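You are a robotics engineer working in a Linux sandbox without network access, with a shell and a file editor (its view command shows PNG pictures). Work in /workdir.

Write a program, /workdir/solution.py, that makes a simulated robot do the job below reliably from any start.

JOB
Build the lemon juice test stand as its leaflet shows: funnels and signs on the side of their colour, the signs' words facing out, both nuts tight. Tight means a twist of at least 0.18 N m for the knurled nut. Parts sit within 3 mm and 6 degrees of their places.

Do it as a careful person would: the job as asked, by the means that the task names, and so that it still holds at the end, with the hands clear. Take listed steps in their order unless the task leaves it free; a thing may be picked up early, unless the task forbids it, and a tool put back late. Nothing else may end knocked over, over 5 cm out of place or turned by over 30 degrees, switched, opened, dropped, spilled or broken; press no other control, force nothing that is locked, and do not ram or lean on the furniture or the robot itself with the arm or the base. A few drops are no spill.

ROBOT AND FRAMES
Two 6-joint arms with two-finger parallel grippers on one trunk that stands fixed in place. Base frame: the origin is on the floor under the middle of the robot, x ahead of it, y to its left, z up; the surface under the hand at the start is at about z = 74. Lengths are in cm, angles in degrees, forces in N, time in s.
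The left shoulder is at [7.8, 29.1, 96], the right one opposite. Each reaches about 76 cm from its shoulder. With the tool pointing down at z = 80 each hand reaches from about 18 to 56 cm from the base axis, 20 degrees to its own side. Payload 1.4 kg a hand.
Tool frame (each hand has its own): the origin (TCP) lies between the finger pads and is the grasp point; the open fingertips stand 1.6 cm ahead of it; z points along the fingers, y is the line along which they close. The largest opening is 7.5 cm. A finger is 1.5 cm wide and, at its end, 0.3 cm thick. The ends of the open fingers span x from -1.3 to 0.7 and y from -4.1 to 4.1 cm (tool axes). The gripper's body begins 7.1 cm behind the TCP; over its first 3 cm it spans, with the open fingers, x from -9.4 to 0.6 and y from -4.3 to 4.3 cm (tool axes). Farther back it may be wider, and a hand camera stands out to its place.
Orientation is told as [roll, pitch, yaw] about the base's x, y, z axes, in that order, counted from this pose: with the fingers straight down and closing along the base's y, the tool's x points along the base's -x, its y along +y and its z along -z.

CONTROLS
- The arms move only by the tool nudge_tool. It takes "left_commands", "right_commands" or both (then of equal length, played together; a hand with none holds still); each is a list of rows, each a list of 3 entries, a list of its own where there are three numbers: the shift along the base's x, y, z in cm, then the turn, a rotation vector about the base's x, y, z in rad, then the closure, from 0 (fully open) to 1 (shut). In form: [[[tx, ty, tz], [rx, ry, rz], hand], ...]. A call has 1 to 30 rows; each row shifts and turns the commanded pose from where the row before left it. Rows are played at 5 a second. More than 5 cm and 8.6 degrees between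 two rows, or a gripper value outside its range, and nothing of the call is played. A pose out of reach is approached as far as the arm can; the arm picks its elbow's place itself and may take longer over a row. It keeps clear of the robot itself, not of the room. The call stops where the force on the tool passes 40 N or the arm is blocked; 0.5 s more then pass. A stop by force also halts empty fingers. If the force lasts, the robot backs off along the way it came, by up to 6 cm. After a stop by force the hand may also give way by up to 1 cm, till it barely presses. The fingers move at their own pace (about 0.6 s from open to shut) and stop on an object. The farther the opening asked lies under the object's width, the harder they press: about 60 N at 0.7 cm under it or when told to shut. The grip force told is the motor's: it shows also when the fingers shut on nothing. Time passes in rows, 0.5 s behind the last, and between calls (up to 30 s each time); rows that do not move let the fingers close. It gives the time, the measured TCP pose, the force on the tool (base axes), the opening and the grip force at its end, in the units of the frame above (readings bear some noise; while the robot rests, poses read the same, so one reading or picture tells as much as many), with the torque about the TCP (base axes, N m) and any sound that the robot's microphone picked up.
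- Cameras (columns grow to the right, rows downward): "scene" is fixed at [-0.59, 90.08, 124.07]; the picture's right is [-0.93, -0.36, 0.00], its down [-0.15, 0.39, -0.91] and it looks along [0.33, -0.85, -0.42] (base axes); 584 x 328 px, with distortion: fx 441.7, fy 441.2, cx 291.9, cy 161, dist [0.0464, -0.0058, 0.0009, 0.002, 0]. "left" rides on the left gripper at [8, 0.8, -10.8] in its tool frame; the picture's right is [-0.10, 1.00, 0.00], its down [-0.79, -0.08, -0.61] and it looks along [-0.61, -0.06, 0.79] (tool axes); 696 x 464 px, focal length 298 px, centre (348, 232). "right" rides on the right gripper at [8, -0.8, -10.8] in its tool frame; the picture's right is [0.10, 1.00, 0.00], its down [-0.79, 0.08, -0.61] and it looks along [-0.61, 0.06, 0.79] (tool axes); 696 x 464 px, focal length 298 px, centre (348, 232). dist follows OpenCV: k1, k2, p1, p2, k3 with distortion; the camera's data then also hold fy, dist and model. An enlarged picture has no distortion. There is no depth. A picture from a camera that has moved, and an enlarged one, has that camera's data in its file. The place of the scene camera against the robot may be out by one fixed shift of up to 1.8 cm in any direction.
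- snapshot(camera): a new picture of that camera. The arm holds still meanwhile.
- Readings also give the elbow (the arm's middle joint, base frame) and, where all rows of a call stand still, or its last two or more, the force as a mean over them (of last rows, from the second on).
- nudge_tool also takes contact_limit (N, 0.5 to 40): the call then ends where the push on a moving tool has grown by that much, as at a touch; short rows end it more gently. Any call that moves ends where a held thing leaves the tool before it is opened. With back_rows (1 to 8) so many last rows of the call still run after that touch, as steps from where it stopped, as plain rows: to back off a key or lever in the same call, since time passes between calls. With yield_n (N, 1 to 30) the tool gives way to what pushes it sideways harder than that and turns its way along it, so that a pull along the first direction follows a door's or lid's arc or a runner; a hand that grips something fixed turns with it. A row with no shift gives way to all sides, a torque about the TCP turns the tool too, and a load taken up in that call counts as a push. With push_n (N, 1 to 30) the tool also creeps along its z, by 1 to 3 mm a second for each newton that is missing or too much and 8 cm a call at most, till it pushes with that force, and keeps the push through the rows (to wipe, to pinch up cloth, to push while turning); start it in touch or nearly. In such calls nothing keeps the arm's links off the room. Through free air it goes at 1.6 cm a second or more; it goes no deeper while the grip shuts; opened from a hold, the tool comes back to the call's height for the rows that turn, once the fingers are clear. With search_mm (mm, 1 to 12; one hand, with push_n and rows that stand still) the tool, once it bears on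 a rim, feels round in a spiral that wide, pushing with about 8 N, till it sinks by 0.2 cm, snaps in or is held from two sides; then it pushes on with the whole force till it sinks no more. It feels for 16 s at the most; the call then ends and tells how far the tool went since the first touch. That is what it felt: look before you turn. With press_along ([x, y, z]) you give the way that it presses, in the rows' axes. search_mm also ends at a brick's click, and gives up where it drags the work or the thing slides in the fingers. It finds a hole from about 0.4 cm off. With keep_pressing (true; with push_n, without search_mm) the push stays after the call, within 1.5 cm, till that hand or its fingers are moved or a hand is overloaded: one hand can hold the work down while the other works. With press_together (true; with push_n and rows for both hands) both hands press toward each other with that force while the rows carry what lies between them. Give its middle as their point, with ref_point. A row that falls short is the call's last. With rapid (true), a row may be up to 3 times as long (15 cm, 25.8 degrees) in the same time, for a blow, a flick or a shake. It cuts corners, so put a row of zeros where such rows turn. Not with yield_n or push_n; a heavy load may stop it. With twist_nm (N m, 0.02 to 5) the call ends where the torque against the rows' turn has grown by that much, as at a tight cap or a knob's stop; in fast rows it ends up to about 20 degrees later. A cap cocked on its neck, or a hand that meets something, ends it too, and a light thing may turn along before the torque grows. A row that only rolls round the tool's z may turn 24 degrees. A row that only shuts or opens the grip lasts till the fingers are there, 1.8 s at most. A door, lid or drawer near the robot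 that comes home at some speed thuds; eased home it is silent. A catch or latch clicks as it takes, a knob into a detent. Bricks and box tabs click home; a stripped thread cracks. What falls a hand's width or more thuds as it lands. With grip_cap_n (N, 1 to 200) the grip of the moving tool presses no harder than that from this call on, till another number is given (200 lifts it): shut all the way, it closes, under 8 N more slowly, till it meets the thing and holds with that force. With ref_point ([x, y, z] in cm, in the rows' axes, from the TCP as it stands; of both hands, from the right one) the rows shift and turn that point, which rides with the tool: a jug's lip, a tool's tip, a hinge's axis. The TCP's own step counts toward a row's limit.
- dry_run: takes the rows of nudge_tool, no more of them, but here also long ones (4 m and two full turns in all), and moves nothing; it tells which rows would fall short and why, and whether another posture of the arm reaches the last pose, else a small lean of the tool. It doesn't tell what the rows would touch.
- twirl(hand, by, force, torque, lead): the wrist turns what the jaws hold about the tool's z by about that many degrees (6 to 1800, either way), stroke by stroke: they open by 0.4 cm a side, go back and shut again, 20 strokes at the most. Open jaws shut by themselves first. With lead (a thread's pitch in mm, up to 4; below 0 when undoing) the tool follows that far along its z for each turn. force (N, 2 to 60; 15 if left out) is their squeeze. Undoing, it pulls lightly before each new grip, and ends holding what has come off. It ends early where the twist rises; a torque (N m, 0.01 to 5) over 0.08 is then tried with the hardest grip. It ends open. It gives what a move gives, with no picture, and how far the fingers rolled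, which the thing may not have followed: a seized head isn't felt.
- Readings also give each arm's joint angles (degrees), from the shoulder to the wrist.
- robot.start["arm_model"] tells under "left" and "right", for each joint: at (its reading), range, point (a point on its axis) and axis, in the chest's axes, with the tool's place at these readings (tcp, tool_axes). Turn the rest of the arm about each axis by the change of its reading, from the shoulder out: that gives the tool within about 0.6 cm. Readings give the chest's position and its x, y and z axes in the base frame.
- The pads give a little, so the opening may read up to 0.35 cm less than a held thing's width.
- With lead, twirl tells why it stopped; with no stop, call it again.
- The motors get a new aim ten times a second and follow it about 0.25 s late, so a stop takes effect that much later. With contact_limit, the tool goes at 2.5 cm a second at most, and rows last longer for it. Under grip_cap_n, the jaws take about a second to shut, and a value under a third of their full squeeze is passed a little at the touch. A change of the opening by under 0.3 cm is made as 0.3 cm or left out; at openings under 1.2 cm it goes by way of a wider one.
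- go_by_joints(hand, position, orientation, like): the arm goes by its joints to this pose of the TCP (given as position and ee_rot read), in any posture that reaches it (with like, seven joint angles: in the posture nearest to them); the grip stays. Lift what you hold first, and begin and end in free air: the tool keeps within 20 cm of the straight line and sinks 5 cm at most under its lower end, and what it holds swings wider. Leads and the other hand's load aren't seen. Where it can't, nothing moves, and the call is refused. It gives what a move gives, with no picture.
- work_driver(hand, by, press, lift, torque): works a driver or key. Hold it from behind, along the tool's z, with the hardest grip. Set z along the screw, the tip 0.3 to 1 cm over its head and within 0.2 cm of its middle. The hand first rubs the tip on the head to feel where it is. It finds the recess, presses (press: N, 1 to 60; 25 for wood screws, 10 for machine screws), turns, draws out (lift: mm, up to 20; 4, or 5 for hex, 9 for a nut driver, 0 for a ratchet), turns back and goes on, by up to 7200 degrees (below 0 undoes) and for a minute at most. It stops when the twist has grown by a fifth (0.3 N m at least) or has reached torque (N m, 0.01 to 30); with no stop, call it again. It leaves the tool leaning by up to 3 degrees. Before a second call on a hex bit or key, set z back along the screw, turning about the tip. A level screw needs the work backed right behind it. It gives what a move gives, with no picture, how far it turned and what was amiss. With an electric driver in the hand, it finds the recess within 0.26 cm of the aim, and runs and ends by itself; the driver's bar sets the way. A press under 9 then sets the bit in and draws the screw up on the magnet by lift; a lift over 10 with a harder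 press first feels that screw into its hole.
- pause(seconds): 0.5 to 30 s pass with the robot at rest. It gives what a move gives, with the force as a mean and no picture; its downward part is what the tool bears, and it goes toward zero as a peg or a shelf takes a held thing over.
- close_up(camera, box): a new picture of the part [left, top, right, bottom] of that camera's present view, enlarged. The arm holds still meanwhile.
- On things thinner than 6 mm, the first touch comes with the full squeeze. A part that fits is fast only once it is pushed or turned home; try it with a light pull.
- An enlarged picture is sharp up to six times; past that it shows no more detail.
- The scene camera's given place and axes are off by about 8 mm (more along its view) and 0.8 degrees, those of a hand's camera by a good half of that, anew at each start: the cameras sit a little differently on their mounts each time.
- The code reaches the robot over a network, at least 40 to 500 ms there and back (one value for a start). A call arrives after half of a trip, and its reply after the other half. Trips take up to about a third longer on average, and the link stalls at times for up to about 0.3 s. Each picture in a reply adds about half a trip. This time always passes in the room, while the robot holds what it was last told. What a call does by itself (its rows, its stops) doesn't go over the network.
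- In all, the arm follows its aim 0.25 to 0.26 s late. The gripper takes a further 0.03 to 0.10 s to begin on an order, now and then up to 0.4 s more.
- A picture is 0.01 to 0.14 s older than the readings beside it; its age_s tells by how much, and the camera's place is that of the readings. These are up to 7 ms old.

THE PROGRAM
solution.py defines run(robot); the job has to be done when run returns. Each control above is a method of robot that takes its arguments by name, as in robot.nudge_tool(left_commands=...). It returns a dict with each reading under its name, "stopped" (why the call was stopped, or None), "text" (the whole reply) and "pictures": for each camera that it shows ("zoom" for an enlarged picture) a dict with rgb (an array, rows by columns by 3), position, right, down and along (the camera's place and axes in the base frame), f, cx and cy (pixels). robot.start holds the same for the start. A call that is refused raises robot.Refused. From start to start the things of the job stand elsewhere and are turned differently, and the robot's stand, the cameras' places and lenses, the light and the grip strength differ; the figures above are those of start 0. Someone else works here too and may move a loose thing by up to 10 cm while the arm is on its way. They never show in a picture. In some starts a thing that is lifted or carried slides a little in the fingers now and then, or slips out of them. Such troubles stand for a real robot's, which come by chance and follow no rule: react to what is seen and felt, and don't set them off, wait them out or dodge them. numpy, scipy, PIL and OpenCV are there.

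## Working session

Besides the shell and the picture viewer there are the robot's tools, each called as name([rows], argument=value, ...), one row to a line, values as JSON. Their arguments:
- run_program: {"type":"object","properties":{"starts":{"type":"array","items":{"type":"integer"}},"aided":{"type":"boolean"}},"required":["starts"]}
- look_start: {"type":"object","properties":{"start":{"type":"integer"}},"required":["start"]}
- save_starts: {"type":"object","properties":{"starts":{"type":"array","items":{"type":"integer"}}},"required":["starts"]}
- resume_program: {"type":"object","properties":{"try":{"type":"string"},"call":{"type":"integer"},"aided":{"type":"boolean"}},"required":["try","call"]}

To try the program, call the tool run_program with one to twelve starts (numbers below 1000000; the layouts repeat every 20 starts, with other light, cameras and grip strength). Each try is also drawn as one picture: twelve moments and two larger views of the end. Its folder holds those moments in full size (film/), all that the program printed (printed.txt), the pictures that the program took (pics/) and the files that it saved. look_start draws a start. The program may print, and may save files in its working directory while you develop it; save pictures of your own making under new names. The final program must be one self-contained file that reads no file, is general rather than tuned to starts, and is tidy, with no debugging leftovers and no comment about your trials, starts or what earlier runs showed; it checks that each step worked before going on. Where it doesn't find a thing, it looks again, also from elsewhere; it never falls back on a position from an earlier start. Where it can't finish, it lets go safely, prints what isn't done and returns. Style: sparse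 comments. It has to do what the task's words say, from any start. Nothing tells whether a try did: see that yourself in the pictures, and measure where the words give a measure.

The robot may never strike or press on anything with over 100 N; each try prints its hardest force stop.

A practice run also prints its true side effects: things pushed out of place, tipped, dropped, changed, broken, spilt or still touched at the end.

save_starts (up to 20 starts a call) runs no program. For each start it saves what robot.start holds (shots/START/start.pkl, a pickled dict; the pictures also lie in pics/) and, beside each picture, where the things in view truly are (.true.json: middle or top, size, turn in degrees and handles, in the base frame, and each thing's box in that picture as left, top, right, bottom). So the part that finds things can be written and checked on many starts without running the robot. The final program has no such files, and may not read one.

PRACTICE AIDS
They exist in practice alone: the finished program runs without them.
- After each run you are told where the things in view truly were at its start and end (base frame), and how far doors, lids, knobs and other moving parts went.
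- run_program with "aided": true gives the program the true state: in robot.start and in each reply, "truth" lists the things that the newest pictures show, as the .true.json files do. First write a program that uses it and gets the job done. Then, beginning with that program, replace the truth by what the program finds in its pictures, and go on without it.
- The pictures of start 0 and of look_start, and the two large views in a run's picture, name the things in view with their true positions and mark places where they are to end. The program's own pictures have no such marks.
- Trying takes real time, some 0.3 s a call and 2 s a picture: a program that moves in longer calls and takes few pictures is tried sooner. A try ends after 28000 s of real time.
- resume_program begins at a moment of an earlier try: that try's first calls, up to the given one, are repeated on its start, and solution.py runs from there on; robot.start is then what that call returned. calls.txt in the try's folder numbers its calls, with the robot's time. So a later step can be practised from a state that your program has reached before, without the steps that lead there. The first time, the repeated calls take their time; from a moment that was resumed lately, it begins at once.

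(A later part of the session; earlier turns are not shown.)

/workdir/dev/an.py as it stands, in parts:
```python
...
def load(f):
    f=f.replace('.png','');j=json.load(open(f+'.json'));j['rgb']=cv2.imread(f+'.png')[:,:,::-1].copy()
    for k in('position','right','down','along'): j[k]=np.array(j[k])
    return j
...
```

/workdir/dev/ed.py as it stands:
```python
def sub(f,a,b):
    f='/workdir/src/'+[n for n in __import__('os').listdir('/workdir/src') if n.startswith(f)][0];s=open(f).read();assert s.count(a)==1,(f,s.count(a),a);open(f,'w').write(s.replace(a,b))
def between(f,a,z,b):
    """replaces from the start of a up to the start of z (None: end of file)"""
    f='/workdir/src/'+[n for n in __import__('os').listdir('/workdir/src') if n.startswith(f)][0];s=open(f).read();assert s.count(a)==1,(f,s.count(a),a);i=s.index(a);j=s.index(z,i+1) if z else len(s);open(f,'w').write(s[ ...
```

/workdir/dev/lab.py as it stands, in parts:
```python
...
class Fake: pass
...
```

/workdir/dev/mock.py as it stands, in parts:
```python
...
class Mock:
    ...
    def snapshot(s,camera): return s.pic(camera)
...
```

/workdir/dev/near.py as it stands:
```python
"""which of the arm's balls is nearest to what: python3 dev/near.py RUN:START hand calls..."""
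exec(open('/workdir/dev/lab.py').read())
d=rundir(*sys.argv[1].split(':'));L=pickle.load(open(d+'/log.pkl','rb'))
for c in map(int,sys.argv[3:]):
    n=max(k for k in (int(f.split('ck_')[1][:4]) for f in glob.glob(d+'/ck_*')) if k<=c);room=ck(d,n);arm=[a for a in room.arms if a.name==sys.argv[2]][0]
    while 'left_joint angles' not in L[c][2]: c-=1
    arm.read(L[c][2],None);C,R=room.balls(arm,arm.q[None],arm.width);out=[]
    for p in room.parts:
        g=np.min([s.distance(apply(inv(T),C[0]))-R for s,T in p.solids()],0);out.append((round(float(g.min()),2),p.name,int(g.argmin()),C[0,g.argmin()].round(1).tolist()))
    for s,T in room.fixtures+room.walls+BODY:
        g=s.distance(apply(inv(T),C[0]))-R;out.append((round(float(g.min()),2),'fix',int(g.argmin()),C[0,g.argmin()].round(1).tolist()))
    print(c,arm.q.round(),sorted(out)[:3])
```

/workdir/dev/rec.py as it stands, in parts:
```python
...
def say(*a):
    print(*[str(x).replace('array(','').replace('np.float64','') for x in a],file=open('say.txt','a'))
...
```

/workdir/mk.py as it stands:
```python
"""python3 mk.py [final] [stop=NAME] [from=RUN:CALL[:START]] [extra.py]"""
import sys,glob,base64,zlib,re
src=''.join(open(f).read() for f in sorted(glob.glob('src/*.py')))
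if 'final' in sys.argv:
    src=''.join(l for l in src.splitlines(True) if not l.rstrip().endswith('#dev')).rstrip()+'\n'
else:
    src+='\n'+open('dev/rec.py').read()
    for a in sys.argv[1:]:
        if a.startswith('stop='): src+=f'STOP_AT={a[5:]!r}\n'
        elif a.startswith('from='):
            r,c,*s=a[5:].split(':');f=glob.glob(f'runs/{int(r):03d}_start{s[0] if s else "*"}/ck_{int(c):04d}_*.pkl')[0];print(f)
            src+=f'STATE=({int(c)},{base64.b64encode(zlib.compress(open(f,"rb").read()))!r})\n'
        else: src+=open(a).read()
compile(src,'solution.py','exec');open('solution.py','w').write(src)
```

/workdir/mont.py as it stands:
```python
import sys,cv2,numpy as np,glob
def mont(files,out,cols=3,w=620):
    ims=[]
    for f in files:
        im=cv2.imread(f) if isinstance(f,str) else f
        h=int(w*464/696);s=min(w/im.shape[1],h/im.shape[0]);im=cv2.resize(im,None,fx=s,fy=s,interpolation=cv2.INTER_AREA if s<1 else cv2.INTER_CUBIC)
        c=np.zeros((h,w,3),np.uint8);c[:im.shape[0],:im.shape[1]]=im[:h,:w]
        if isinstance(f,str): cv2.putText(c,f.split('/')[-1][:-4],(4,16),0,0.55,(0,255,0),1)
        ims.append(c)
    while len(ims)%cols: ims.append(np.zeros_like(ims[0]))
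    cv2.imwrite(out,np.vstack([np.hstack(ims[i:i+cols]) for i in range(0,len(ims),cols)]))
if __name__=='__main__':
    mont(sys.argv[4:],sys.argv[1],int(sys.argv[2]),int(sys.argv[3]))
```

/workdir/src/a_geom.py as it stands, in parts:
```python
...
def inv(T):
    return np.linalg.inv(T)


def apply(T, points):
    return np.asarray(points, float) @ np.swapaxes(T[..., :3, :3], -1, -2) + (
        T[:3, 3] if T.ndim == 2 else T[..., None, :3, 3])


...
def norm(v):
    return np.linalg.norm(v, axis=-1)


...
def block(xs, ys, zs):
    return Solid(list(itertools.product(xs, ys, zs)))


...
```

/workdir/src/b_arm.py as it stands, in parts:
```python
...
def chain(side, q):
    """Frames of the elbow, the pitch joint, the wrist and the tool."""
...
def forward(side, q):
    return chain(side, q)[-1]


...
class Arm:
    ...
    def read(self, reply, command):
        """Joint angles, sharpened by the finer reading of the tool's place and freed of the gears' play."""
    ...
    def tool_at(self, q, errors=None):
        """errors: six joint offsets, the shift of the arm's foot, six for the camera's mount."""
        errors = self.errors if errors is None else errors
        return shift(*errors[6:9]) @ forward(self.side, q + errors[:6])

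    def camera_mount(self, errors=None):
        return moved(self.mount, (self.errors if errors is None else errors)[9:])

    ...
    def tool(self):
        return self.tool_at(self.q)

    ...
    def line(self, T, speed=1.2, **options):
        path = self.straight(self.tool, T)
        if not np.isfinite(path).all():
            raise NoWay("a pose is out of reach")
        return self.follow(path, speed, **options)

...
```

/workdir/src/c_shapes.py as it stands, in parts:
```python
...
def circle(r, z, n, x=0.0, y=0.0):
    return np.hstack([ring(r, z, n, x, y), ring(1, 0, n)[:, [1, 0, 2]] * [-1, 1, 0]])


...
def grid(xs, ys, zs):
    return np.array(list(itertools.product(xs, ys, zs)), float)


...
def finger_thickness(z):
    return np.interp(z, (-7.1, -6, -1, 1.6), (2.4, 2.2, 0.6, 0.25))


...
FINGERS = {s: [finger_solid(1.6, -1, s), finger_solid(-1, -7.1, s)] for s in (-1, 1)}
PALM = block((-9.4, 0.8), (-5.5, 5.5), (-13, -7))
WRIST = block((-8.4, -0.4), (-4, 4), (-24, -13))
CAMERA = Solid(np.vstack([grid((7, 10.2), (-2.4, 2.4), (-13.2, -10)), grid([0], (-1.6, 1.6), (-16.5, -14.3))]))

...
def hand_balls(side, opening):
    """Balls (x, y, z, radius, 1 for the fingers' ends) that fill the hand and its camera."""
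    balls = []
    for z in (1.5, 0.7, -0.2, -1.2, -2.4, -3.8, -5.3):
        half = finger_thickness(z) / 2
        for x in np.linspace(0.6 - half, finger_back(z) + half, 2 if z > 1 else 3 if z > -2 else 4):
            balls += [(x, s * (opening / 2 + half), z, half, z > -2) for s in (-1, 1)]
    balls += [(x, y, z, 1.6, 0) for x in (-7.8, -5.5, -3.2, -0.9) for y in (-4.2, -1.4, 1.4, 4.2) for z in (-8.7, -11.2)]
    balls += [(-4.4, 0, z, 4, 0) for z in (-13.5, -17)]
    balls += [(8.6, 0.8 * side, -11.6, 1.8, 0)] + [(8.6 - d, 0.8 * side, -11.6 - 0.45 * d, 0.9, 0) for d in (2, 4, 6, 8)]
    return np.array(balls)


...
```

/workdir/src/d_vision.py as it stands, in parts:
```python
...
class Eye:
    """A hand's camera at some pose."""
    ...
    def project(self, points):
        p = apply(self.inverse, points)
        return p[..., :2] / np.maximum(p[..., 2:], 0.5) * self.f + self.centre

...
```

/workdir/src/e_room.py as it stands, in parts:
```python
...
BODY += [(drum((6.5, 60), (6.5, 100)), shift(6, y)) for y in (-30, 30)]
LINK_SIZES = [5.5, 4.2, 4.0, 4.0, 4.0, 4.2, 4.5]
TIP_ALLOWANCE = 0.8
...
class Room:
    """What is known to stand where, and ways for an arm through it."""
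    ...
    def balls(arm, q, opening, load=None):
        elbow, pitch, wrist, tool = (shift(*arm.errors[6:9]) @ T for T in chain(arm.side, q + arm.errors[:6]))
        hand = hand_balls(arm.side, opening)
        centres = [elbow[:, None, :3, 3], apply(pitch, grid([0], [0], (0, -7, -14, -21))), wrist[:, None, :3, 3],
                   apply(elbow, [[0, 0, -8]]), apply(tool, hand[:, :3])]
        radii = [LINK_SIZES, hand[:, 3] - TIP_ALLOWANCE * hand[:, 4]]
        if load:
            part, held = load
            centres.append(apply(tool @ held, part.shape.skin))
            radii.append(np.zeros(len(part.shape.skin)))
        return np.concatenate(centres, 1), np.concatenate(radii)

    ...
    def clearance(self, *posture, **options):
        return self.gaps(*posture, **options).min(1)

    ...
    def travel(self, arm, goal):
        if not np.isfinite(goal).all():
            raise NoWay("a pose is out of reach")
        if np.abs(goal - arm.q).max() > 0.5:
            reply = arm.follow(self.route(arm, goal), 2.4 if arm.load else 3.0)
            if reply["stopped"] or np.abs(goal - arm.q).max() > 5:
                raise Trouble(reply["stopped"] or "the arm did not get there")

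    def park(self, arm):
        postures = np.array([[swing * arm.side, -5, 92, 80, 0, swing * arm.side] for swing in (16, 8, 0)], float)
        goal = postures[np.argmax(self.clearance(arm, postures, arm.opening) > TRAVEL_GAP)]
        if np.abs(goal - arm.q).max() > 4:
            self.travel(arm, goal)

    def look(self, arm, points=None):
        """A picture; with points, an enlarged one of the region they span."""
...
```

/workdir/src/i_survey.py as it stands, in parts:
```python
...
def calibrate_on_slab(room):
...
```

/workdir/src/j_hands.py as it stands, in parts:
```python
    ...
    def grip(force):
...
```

View /workdir/runs/044_start46/film/07_2038s.png

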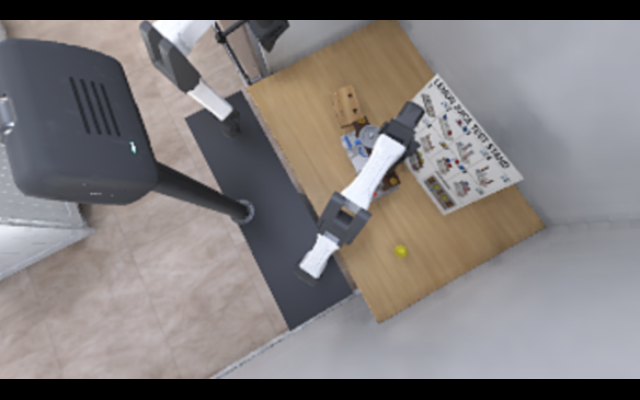

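```bash
cd /workdir && cat > dev/x_wrist.py <<'EOF'
def _run(robot):
    room=Room(robot);L,R=room.arms;out=[]
    room.fixtures=[(block((18, 100), (-70, 70), (60, 85)), np.eye(4))]
    rng=np.random.default_rng(0)
    for k,(qR,want) in enumerate([([20,10,95,75,0,0],(0,1,0)),([20,10,95,75,0,80],(0,1,0)),([25,5,110,87,0,0],(0.3,1,0.2)),([10,0,90,40,0,0],(0,1,0)),([10,0,90,40,50,0],(0,1,0)),([0,-10,80,60,0,0],(1,1,0)),([0,-10,80,60,0,0],(0,1,1))]):
        room.park(L);qR=np.array(qR,float)
        try: room.travel(R,qR)
        except Trouble as e: say('R',e);continue
        w=chain(-1,R.q)[2][:3,3]
        q=rng.uniform([-100,-40,35,-85,-85,-115],[60,80,160,85,85,115],(200000,6));C=forward(1,q)@L.mount
        p=apply(inv(C),w[None])[:,0];d=norm(p);v=(C[:,:3,3]-w)/d[:,None]
        cost=np.abs(d-27)/10+norm(p[:,:2]/p[:,2:]-[0,-0.3])*4+(p[:,2]<0)*99+3*(1-v@np.array(want)/norm(np.array(want,float)))
        for i in np.argsort(cost)[:30]:
            if room.clearance(L,q[i],7.5,partner=True)[0]<2.6: continue
            try: room.travel(L,q[i]);break
            except Trouble as e: say('L',e)
        V=room.look(L);s=robot.snapshot(camera='scene')['pictures']['scene']
        out.append(dict(q=R.q,qL=L.q,pose=V.pose,f=V.f,centre=V.centre,rgb=V.rgb,scene=s))
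    pickle.dump(out,open('wrist.pkl','wb'))
    room.park(L);room.park(R)
EOF
python3 mk.py dev/x_wrist.py
```

```text
(no output)
```

run_program(starts=[3])

```text
start 3: the program ran to its end; ended at 160 s after 47 calls; force stops 0; side effects: none; picture: runs/045_start3/film.png
truly, at the start (base frame, cm): marble slab middle [58.3, -2.9, 75.1], turned -76.0 degrees; funnel bridge middle [38.9, -14.5, 74.6], turned -91.0 degrees; square post middle [62.1, 32.5, 81.4], turned -74.0 degrees; test glass middle [36.4, 6.2, 77.8], turned 34.0 degrees; blue sign middle [58.7, 23.2, 77.7], turned -74.0 degrees; blue funnel middle [63.3, -38.7, 76.7], turned -70.0 degrees; pip sieve middle [48.3, -27.5, 75.6], turned -89.0 degrees; reamer cone middle [38.7, -35.2, 76.7], turned -153.0 degrees; square post middle [64.1, 25.5, 81.4], turned -74.0 degrees; test glass middle [43.0, 16.4, 77.8], turned 123.0 degrees; red sign middle [56.3, 31.7, 77.7], turned -74.0 degrees; red funnel middle [60.0, -25.2, 76.7], turned -87.0 degrees; pip sieve middle [49.4, -47.3, 75.6], turned 26.0 degrees; reamer cone middle [35.6, -44.3, 76.7], turned 27.0 degrees; knurled nut middle [46.4, 27.3, 74.8], turned 107.0 degrees; knurled nut middle [36.8, 34.8, 74.8], turned -94.0 degrees
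truly, at the end (base frame, cm): marble slab middle [58.3, -2.9, 75.1], turned -76.0 degrees; funnel bridge middle [38.9, -14.5, 74.6], turned -91.0 degrees; square post middle [62.1, 32.5, 81.4], turned -74.0 degrees; test glass middle [36.4, 6.2, 77.8], turned 34.0 degrees; blue sign middle [58.7, 23.2, 77.7], turned -74.0 degrees; blue funnel middle [63.3, -38.7, 76.7], turned -70.0 degrees; pip sieve middle [48.3, -27.5, 75.6], turned -89.0 degrees; reamer cone middle [38.7, -35.2, 76.7], turned -153.0 degrees; square post middle [64.1, 25.5, 81.4], turned -74.0 degrees; test glass middle [43.0, 16.4, 77.8], turned 123.0 degrees; red sign middle [56.3, 31.7, 77.7], turned -74.0 degrees; red funnel middle [60.0, -25.2, 76.7], turned -87.0 degrees; pip sieve middle [49.4, -47.3, 75.6], turned 26.0 degrees; reamer cone middle [35.6, -44.3, 76.7], turned 27.0 degrees; knurled nut middle [46.4, 27.3, 74.8], turned 107.0 degrees; knurled nut middle [36.8, 34.8, 74.8], turned -94.0 degrees
```

```bash
cd /workdir && cat > /tmp/w1.py <<'EOF'
exec(open('/workdir/dev/lab.py').read())
D=pickle.load(open('runs/045_start3/wrist.pkl','rb'))
r=Fake();r.start=pickle.load(open('runs/045_start3/log.pkl','rb'))[0][2];room=Room(r);R=room.arms[1]
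ims=[]
for o in D:
    E=Eye(o['pose']);im=cv2.resize((255*(o['rgb'][:,:,::-1]/255.)**.55).astype(np.uint8),None,fx=1.5,fy=1.5,interpolation=cv2.INTER_CUBIC)
    C,S=room.balls(R,o['q'][None],7.5)
    m=np.zeros(im.shape[:2],np.uint8)
    for c,s in zip(C[0],S):
        if apply(E.inverse,c[None])[0,2]<3: continue
        u=E.project(c[None])[0]*1.5;cv2.circle(m,(int(u[0]),int(u[1])),int(max(s,.1)*E.f/apply(E.inverse,c[None])[0,2]*1.5),255,-1)
    cs,_=cv2.findContours(m,cv2.RETR_LIST,cv2.CHAIN_APPROX_NONE);cv2.drawContours(im,cs,-1,(0,255,0),1)
    el,pi,w,t=chain(-1,o['q'])
    for T in (pi,w):
        for a,col in zip(range(3),((0,0,255),(0,255,255),(255,0,0))):
            u=E.project(np.array([T[:3,3],T[:3,3]+5*T[:3,a]]))*1.5;cv2.line(im,tuple(u[0].astype(int)),tuple(u[1].astype(int)),col,1)
    ims.append(im);print(o['q'].round())
mont(ims[:4],'v/a.png',2,900);mont(ims[4:],'v/b.png',2,900)
EOF
python3 /tmp/w1.py
```

```text
[20. 10. 95. 75.  0. -0.]
[20. 10. 95. 75. -0. 80.]
[ 25.   5. 110.  86.   0.   0.]
[10. -0. 90. 40. -0. -0.]
[10.  0. 90. 41. 50.  0.]
[ -0. -10.  80.  60.  -0.  -0.]
[  0. -10.  81.  59.   0.  -0.]
```

View /workdir/v/a.png

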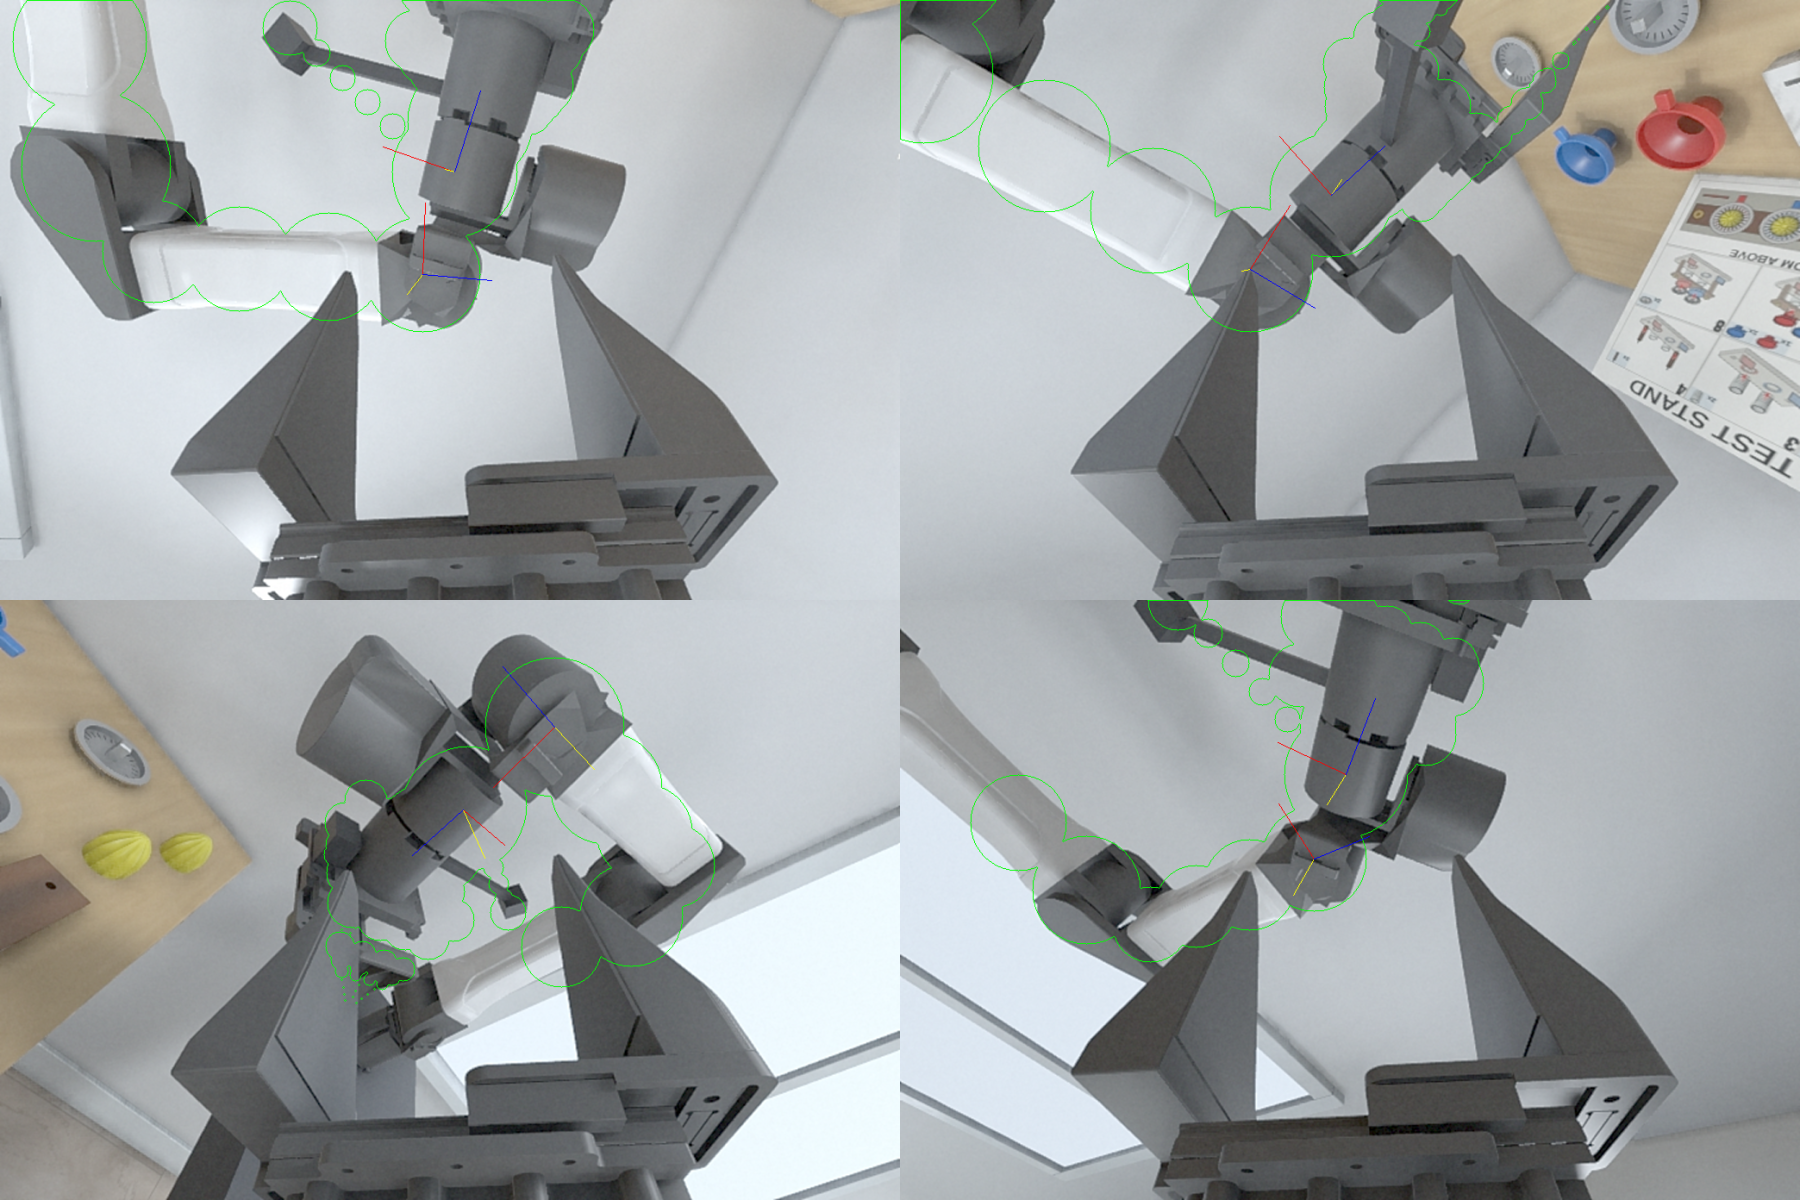

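```bash
cd /workdir && python3 - <<'EOF'
exec(open('/workdir/dev/ed.py').read())
sub('e_','LINK_SIZES = [5.5, 4.2, 4.0, 4.0, 4.0, 4.2, 4.5]','LINK_SIZES = [5.5, 4.4, 4.0, 4.0, 4.0, 4.0, 4.2, 4.6, 4.5]')
sub('e_','''        centres = [elbow[:, None, :3, 3], apply(pitch, grid([0], [0], (0, -7, -14, -21))), wrist[:, None, :3, 3],
                   apply(elbow, [[0, 0, -8]]), apply(tool, hand[:, :3])]''','''        centres = [elbow[:, None, :3, 3], apply(pitch, grid([0], [0], np.linspace(0, -23, 5))),
                   apply(wrist, [[0, 0, 0], [-7.2, 0, 0]]), apply(elbow, [[0, 0, -8]]), apply(tool, hand[:, :3])]''')
sub('c_','[(8.6 - d, 0.8 * side, -11.6 - 0.45 * d, 0.9, 0) for d in (2, 4, 6, 8)]','[(x, 0.6 * side, -11.9, 1.0, 0) for x in (6.6, 4.6, 2.6, 0.6)]')
sub('c_','grid([0], (-1.6, 1.6), (-16.5, -14.3))','grid([-1], (-1.6, 1.6), (-13.2, -10.6))')
EOF
python3 /tmp/w1.py >/dev/null; python3 dev/near.py 44:46 right 781 782 783 784 785; python3 dev/near.py 44:60 right 803 804 805 806;python3 dev/near.py 44:60 left 803 804 805 806; python3 dev/near.py 44:46 left 783
```

```text
780 [-16.  -5.  92.  81.  -0. -16.] [(9.75, 'fix', 8, [6.5, -30.4, 114.2]), (14.47, 'fix', 7, [37.2, -39.9, 124.3]), (16.35, 'fix', 10, [30.3, -36.7, 103.7])]
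782 [-16.  -5.  92.  81.  -0. -16.] [(9.75, 'fix', 8, [6.4, -30.4, 114.2]), (14.44, 'fix', 7, [37.2, -40.0, 124.3]), (16.33, 'fix', 10, [30.3, -36.7, 103.7])]
783 [ 31.  40. 104.  61. -17.  35.] [(-3.97, 'red funnel', 7, [42.4, -9.0, 90.0]), (-2.13, 'sieve', 7, [42.4, -9.0, 90.0]), (-0.71, 'bridge', 7, [42.4, -9.0, 90.0])]
783 [ 31.  40. 104.  61. -17.  35.] [(-3.97, 'red funnel', 7, [42.4, -9.0, 90.0]), (-2.13, 'sieve', 7, [42.4, -9.0, 90.0]), (-0.71, 'bridge', 7, [42.4, -9.0, 90.0])]
785 [ 33.  43. 111.  51. -18.  38.] [(-1.34, 'red funnel', 7, [40.0, -9.2, 86.2]), (0.13, 'sieve', 7, [40.0, -9.2, 86.2]), (1.64, 'bridge', 7, [40.0, -9.2, 86.2])]
803 [ 40.  -0. 119.  69.  35. 103.] [(6.47, 'fix', 31, [23.6, -20.2, 94.6]), (7.06, 'bridge', 40, [30.0, -15.4, 95.4]), (8.43, 'sieve', 85, [29.0, -13.2, 99.7])]
804 [ 41.  34. 111.  39. -31.  75.] [(-2.43, 'sieve', 7, [37.2, -1.7, 93.1]), (-2.17, 'red funnel', 7, [37.2, -1.7, 93.1]), (0.84, 'bridge', 7, [37.2, -1.7, 93.1])]
804 [ 41.  34. 111.  39. -31.  75.] [(-2.43, 'sieve', 7, [37.2, -1.7, 93.1]), (-2.17, 'red funnel', 7, [37.2, -1.7, 93.1]), (0.84, 'bridge', 7, [37.2, -1.7, 93.1])]
806 [ 44.  41. 113.  33. -32.  77.] [(-2.7, 'red funnel', 7, [35.1, -0.3, 88.2]), (-1.04, 'sieve', 7, [35.1, -0.3, 88.2]), (0.62, 'bridge', 7, [35.1, -0.3, 88.2])]
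803 [17. -6. 93. 82. -0. 17.] [(9.44, 'fix', 8, [6.2, 29.8, 113.9]), (12.28, 'fix', 7, [36.3, 39.1, 122.9]), (15.84, 'fix', 9, [27.1, 35.0, 103.2])]
804 [17. -6. 93. 82. -0. 17.] [(9.44, 'fix', 8, [6.2, 29.8, 113.9]), (12.28, 'fix', 7, [36.3, 39.1, 122.9]), (15.84, 'fix', 9, [27.1, 35.0, 103.2])]
804 [17. -6. 93. 82. -0. 17.] [(9.44, 'fix', 8, [6.2, 29.8, 113.9]), (12.28, 'fix', 7, [36.3, 39.1, 122.9]), (15.84, 'fix', 9, [27.1, 35.0, 103.2])]
806 [17. -6. 93. 82. -0. 17.] [(9.44, 'fix', 8, [6.2, 29.8, 113.9]), (12.28, 'fix', 7, [36.3, 39.1, 122.9]), (15.84, 'fix', 9, [27.1, 35.0, 103.2])]
783 [16. -5. 92. 80.  0. 16.] [(7.48, 'fix', 7, [37.6, 39.4, 124.5]), (9.95, 'fix', 8, [6.3, 30.4, 114.5]), (16.3, 'fix', 9, [31.3, 36.9, 103.6])]
```

View /workdir/v/b.png

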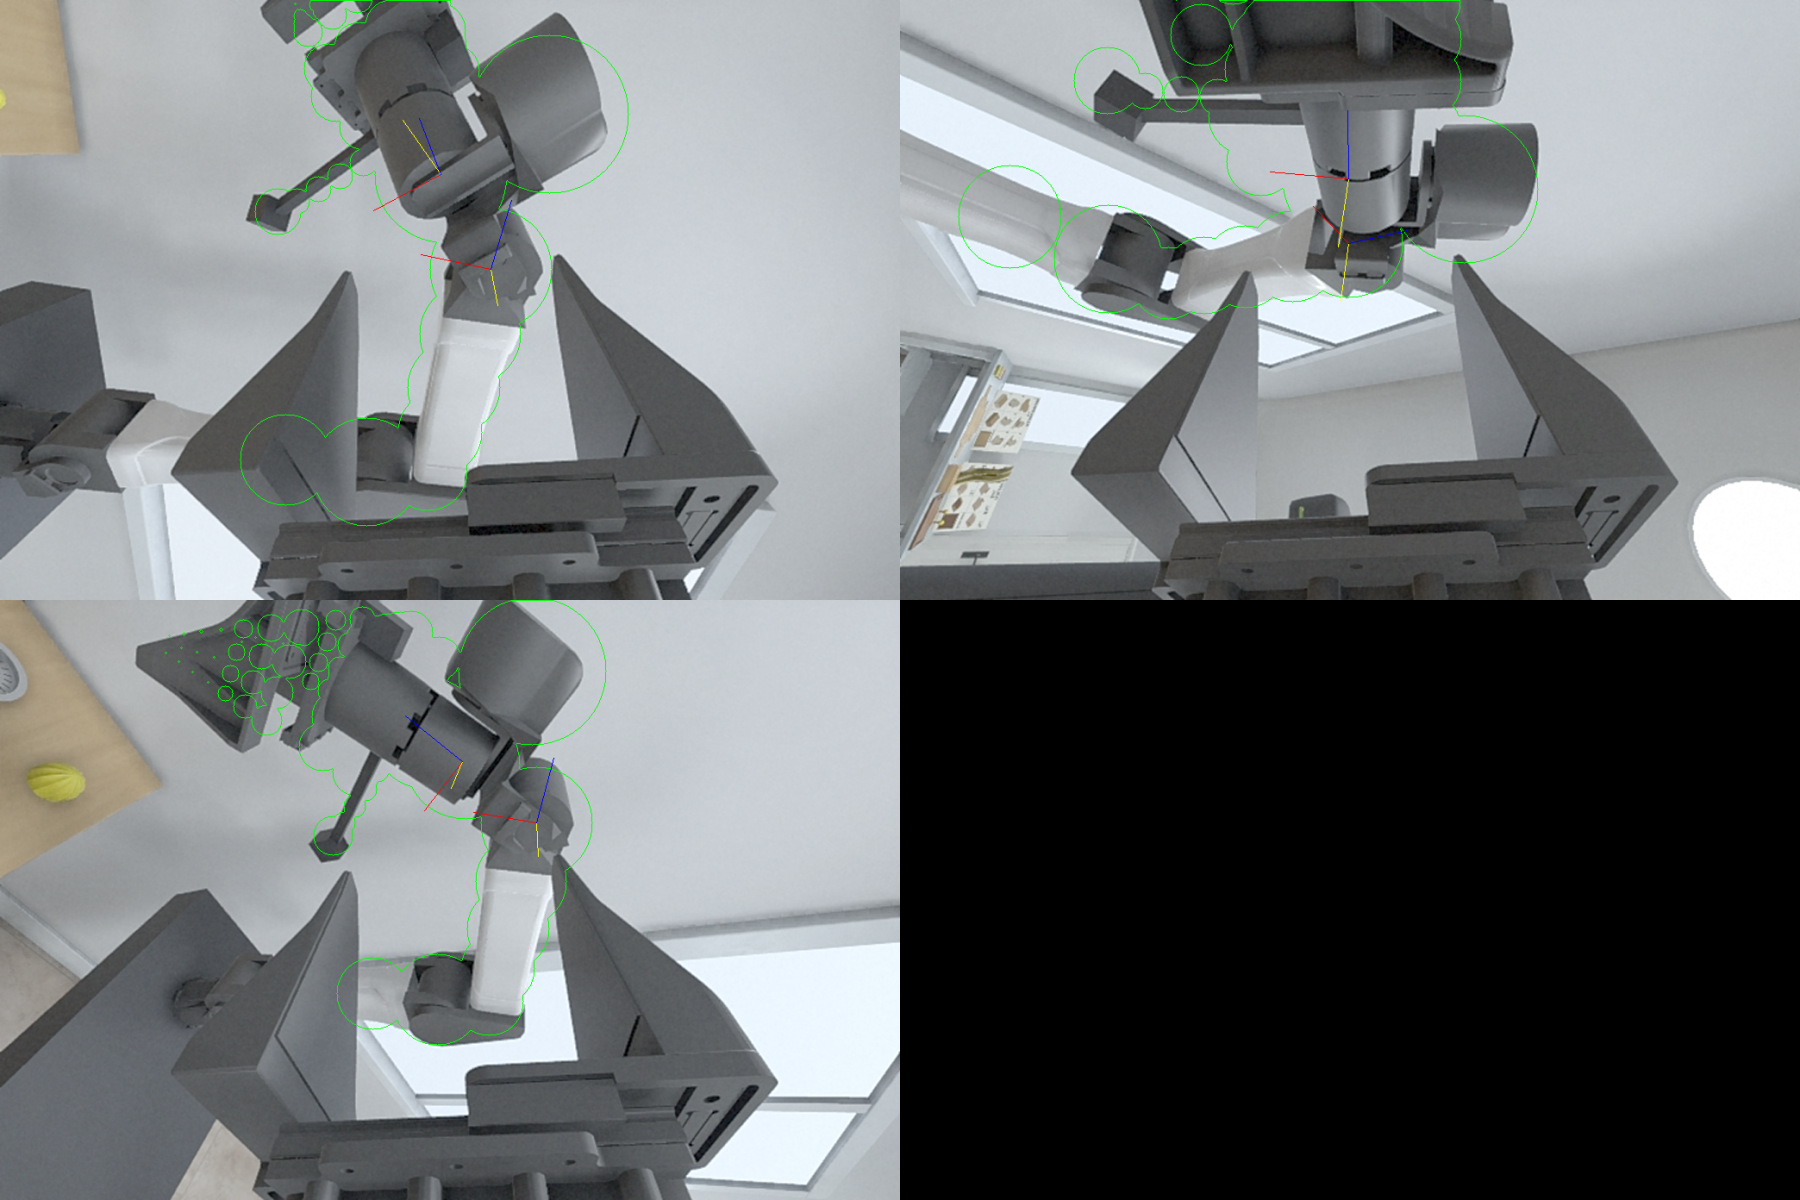

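```bash
cd /workdir && cat > dev/x_wrist.py <<'EOF'
def _run(robot):
    room=Room(robot);L,R=room.arms;out=[]
    calibrate_on_slab(room)
    room.fixtures=[(block((18, 100), (-70, 70), (60, 86)), np.eye(4))]
    rng=np.random.default_rng(0)
    for k,(qR,want,op) in enumerate([([25,5,90,60,0,0],(0,1,0),7.5),([25,5,90,60,0,90],(1,0,0),7.5),([25,5,90,60,0,-90],(-1,0,0),7.5),([25,5,90,60,0,-90],(-1,0,0),1.5),([25,5,90,60,0,90],(1,0,0),1.5),([60,-10,80,20,0,0],(0,0,1),7.5),([60,-10,80,20,0,0],(0,0,1),1.5)]):
        qR=np.array(qR,float)
        if np.abs(qR-R.q).max()>3:
            room.park(L)
            try: room.travel(R,qR)
            except Trouble as e: say('R',e);continue
        R.grip(op)
        w=apply(R.tool,[[-3,0,-8]])[0];want=R.tool[:3,:3]@np.array(want,float);want*=np.sign(want[1])
        q=rng.uniform([-100,-40,35,-85,-85,-115],[60,80,160,85,85,115],(400000,6));C=L.tool_at(q)@L.camera_mount()
        p=apply(inv(C),w[None])[:,0];d=norm(p);v=(C[:,:3,3]-w)/d[:,None]
        cost=np.abs(d-33)/10+norm(p[:,:2]/p[:,2:]-[0,-0.38])*4+(p[:,2]<0)*99+15*(1-v@want)
        for i in np.argsort(cost)[:30]:
            if room.clearance(L,q[i],7.5,partner=True)[0]<2.6: continue
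            try: room.travel(L,q[i]);break
            except Trouble as e: say('L',e)
        V=room.look(L,w+14*np.vstack([np.eye(3),-np.eye(3)]))
        out.append(dict(q=R.q,errors=R.errors,op=R.width,qL=L.q,pose=V.pose,f=V.f,centre=V.centre,rgb=V.rgb))
    pickle.dump(out,open('wrist.pkl','wb'))
    room.park(L);room.park(R)
EOF
python3 mk.py dev/x_wrist.py
```

```text
(no output)
```

run_program(starts=[3])

```text
start 3: the program ran to its end; ended at 219 s after 76 calls; force stops 0; side effects: none; picture: runs/046_start3/film.png
truly, at the start (base frame, cm): marble slab middle [58.3, -2.9, 75.1], turned -76.0 degrees; funnel bridge middle [38.9, -14.5, 74.6], turned -91.0 degrees; square post middle [62.1, 32.5, 81.4], turned -74.0 degrees; test glass middle [36.4, 6.2, 77.8], turned 34.0 degrees; blue sign middle [58.7, 23.2, 77.7], turned -74.0 degrees; blue funnel middle [63.3, -38.7, 76.7], turned -70.0 degrees; pip sieve middle [48.3, -27.5, 75.6], turned -89.0 degrees; reamer cone middle [38.7, -35.2, 76.7], turned -153.0 degrees; square post middle [64.1, 25.5, 81.4], turned -74.0 degrees; test glass middle [43.0, 16.4, 77.8], turned 123.0 degrees; red sign middle [56.3, 31.7, 77.7], turned -74.0 degrees; red funnel middle [60.0, -25.2, 76.7], turned -87.0 degrees; pip sieve middle [49.4, -47.3, 75.6], turned 26.0 degrees; reamer cone middle [35.6, -44.3, 76.7], turned 27.0 degrees; knurled nut middle [46.4, 27.3, 74.8], turned 107.0 degrees; knurled nut middle [36.8, 34.8, 74.8], turned -94.0 degrees
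truly, at the end (base frame, cm): marble slab middle [58.3, -2.9, 75.1], turned -76.0 degrees; funnel bridge middle [38.9, -14.5, 74.6], turned -91.0 degrees; square post middle [62.1, 32.5, 81.4], turned -74.0 degrees; test glass middle [36.4, 6.2, 77.8], turned 34.0 degrees; blue sign middle [58.7, 23.2, 77.7], turned -74.0 degrees; blue funnel middle [63.3, -38.7, 76.7], turned -70.0 degrees; pip sieve middle [48.3, -27.5, 75.6], turned -89.0 degrees; reamer cone middle [38.7, -35.2, 76.7], turned -153.0 degrees; square post middle [64.1, 25.5, 81.4], turned -74.0 degrees; test glass middle [43.0, 16.4, 77.8], turned 123.0 degrees; red sign middle [56.3, 31.7, 77.7], turned -74.0 degrees; red funnel middle [60.0, -25.2, 76.7], turned -87.0 degrees; pip sieve middle [49.4, -47.3, 75.6], turned 26.0 degrees; reamer cone middle [35.6, -44.3, 76.7], turned 27.0 degrees; knurled nut middle [46.4, 27.3, 74.8], turned 107.0 degrees; knurled nut middle [36.8, 34.8, 74.8], turned -94.0 degrees
```

```bash
cd /workdir && sed -i "s/045_start3/046_start3/g; s/E=Eye(o\['pose'\]);/E=Eye(o['pose']);E.f,E.centre=o['f'],o['centre'];R.errors=o['errors'];/; s/o\['q'\]\[None\],7.5/o['q'][None],o['op']/; s/for T in (pi,w):/for T in (R.tool_at(o['q']),):/" /tmp/w1.py && python3 /tmp/w1.py
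```

```text
[25.  5. 90. 60. -1.  0.]
[25.  5. 90. 60.  0. 90.]
[ 25.   5.  89.  60.  -1. -90.]
[ 25.   5.  89.  60.  -1. -90.]
[25.  5. 90. 60.  0. 90.]
[ 60. -10.  80.  20.  -1.  -0.]
[ 60. -10.  80.  20.  -1.  -0.]
```

View /workdir/v/a.png

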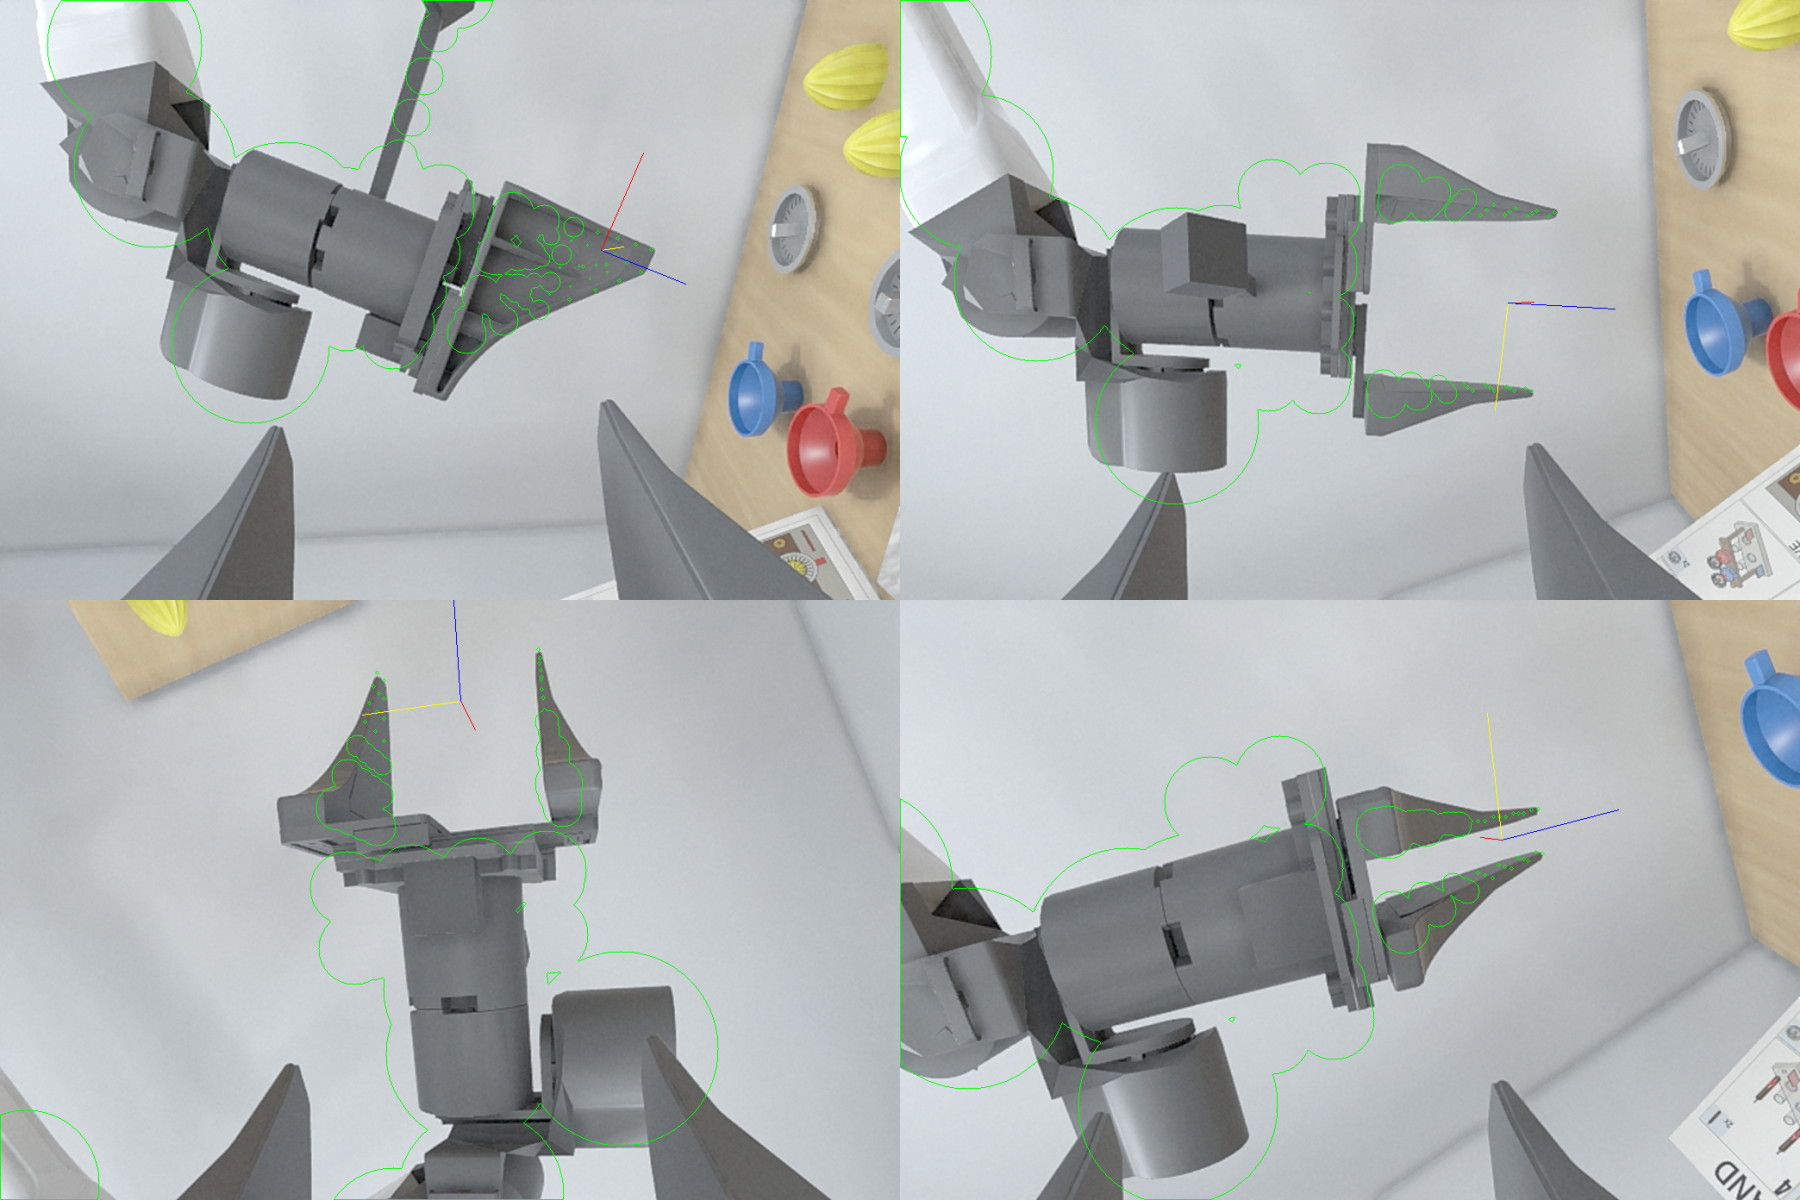

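```bash
cd /workdir && python3 - <<'EOF'
exec(open('/workdir/dev/ed.py').read())
sub('c_','np.interp(z, (-7.1, -6, -1, 1.6), (2.4, 2.2, 0.6, 0.25))','np.interp(z, (-5.8, -2.4, -1, 1.6), (3.0, 1.25, 0.65, 0.25))')
sub('c_','''PALM = block((-9.4, 0.8), (-5.5, 5.5), (-13, -7))
WRIST = block((-8.4, -0.4), (-4, 4), (-24, -13))''','''PALM = block((-9.4, 0.8), (-4.6, 4.6), (-10.2, -7))
WRIST = block((-9, -1), (-3.4, 3.4), (-22, -10.2))''')
sub('c_','-2.4, -3.8, -5.3):','-2.4, -3.8, -5.6):')
sub('c_','''    balls += [(x, y, z, 1.6, 0) for x in (-7.8, -5.5, -3.2, -0.9) for y in (-4.2, -1.4, 1.4, 4.2) for z in (-8.7, -11.2)]
    balls += [(-4.4, 0, z, 4, 0) for z in (-13.5, -17)]''','''    balls += [(x, y, -8.6, 1.7, 0) for x in (-8, -5.6, -3.2, -0.8) for y in (-3.1, 0, 3.1)]
    balls += [(-4.4, 0, z, 3.6, 0) for z in (-11.5, -14.5, -17.5)] + [(-8, 0, -11, 2, 0)]''')
sub('c_','(x, 0.6 * side, -11.9, 1.0, 0)','(x, 0.6 * side, -12.3, 1.0, 0)')
sub('c_','grid([-1], (-1.6, 1.6), (-13.2, -10.6))','grid([-1], (-1.6, 1.6), (-13.6, -11.4))')
EOF
cat dev/mock.py; ls dev
```

```text
"""control-flow smoke test: ideal arms with dry friction, vision that confirms every guess"""
exec(open('/tmp/t5.py').read().split("if __name__")[0])
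import traceback
VERB='-v' in sys.argv
def say(*a):
    if VERB or not str(a[0]).startswith('  ') or 'TROUBLE' in str(a[0]): print(*[str(x).replace('array(','').replace('np.float64','') for x in a],flush=True)
truth=lambda *a:None
checkpoint=lambda *a:None
class Mock:
    Refused=KeyError
    def __init__(s,start):
        s.start=start;s.t=0;s.log=[];s.cmd={};s.q={};s.w={'left':7.5,'right':7.5};s.hint=4;s.turns=0
        for n in('left','right'):
            a=Arm(s,n);s.cmd[n]=a.pose_read();s.q[n]=a.q
    def reply(s,stopped=None):
        r=dict(stopped=stopped,text='',time_s=s.t);s.log.append(0)
        if stopped: s.cmd={n:forward(k,s.q[n]) for n,k in(('left',1),('right',-1))}
        for n,side in(('left',1),('right',-1)):
            q=s.q[n];T=forward(side,q);k=-side
            r[n+'_position']=T[:3,3];r[n+'_ee_rot']=Rotation.from_matrix((T@turn(Y,180))[:3,:3]).as_euler('xyz',degrees=True)
            r[n+'_joint angles']=[k*q[0],q[1],0,q[2],q[3],k*q[4]+90,k*q[5]];r[n+'_grip_width']=s.w[n];r[n+'_torque']=[0,0,.1+.5*(s.turns>12)];r[n+'_contact_force']=[0,0,0]
        return r
    def nudge_tool(s,left_commands=None,right_commands=None,**k):
        for n,side,rows in(('left',1,left_commands),('right',-1,right_commands)):
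            for t,r,c in rows or[]:
                assert norm(np.array(t))<=5 and np.degrees(norm(np.array(r)))<=8.6 and len(rows)<=30
                s.cmd[n]=moved(s.cmd[n],np.r_[t,np.degrees(r)]);c_=inverse(side,s.cmd[n]);assert np.isfinite(c_).all()
                f,g=loading(s.q[n]);s.q[n]=np.clip(s.q[n],c_-g-f,c_-g+f);s.w[n]=7.5*(1-c) if c<1 else (s.w[n] if getattr(s,'c'+n,0)==1 else s.hint);setattr(s,'c'+n,c)
        s.t+=.5+.2*len(left_commands or right_commands)
        if 'twist_nm' in k: s.turns+=1
        return s.reply('torque' if 'twist_nm' in k and s.turns>12 else None)
    def go_by_joints(s,**k): return s.reply()
    def pic(s,name):
        r=s.reply();r['pictures']={name:dict(rgb=np.zeros((464,696,3),np.uint8),f=298,cx=348,cy=232)};return r
    def snapshot(s,camera): return s.pic(camera)
    def close_up(s,camera,box): return s.pic('zoom')
class Fit:
    def __init__(s,shape,guess,spread,views,others=(),search=True): s.pose=guess;s.good=True;s.match=s.weakest=.9;s.match=np.random.choice([.2,.9]) if shape is SHAPES['socket'] else .9;s.count=99;s.worth=1
_c=close_on
def close_on(arm,part,grasp,*a): arm.robot.hint=grasp.width-.05;return _c(arm,part,grasp,*a)
_f=fill
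def fill(room,seat):
    _f(room,seat);p=seat.part;y=yaw_of(seat.pose());p.pose=standing(*seat.pose()[:3,3],y+(round((yaw_of(p.pose)-y)/p.shape.period)*p.shape.period if p.shape.period else 0))
_s=screw_on
def screw_on(room,seat): room.robot.turns=0;room.robot.hint=2.5;return _s(room,seat)
if __name__=='__main__':
  for i in [int(a) for a in sys.argv[1:] if a.isdigit()]:
    room=setup(i);room.robot=m=Mock(room.robot.start)
    for a in room.arms: a.robot=m;a.wood=np.zeros(3)
    K=[a[2:].split(',') for a in sys.argv if a.startswith('k=')]
    if K: room.seats=[s for s in room.seats if s.kind in K[0]]
    t=time.time()
    try: build(room)
    except Exception: print(traceback.format_exc()[-900:])
    print('layout',i,'sim',round(m.t),'calls',len(m.log),'cpu',round(time.time()-t))
an.py
base.py
c1.py
e1.py
e2.py
e3.py
e4.py
e5.py
e6.py
e7.py
e8.py
ed.py
g1.py
g2.py
g3.py
g4.py
g5.py
h1.py
lab.py
lean.py
mock.py
moves.py
mv.py
n1.py
n2.py
n3.py
n4.py
near.py
p1.py
q1.py
q7.py
rec.py
s1.py
stat.py
t1.py
t2.py
t3.py
t5.py
tr.sh
x_wrist.py
```

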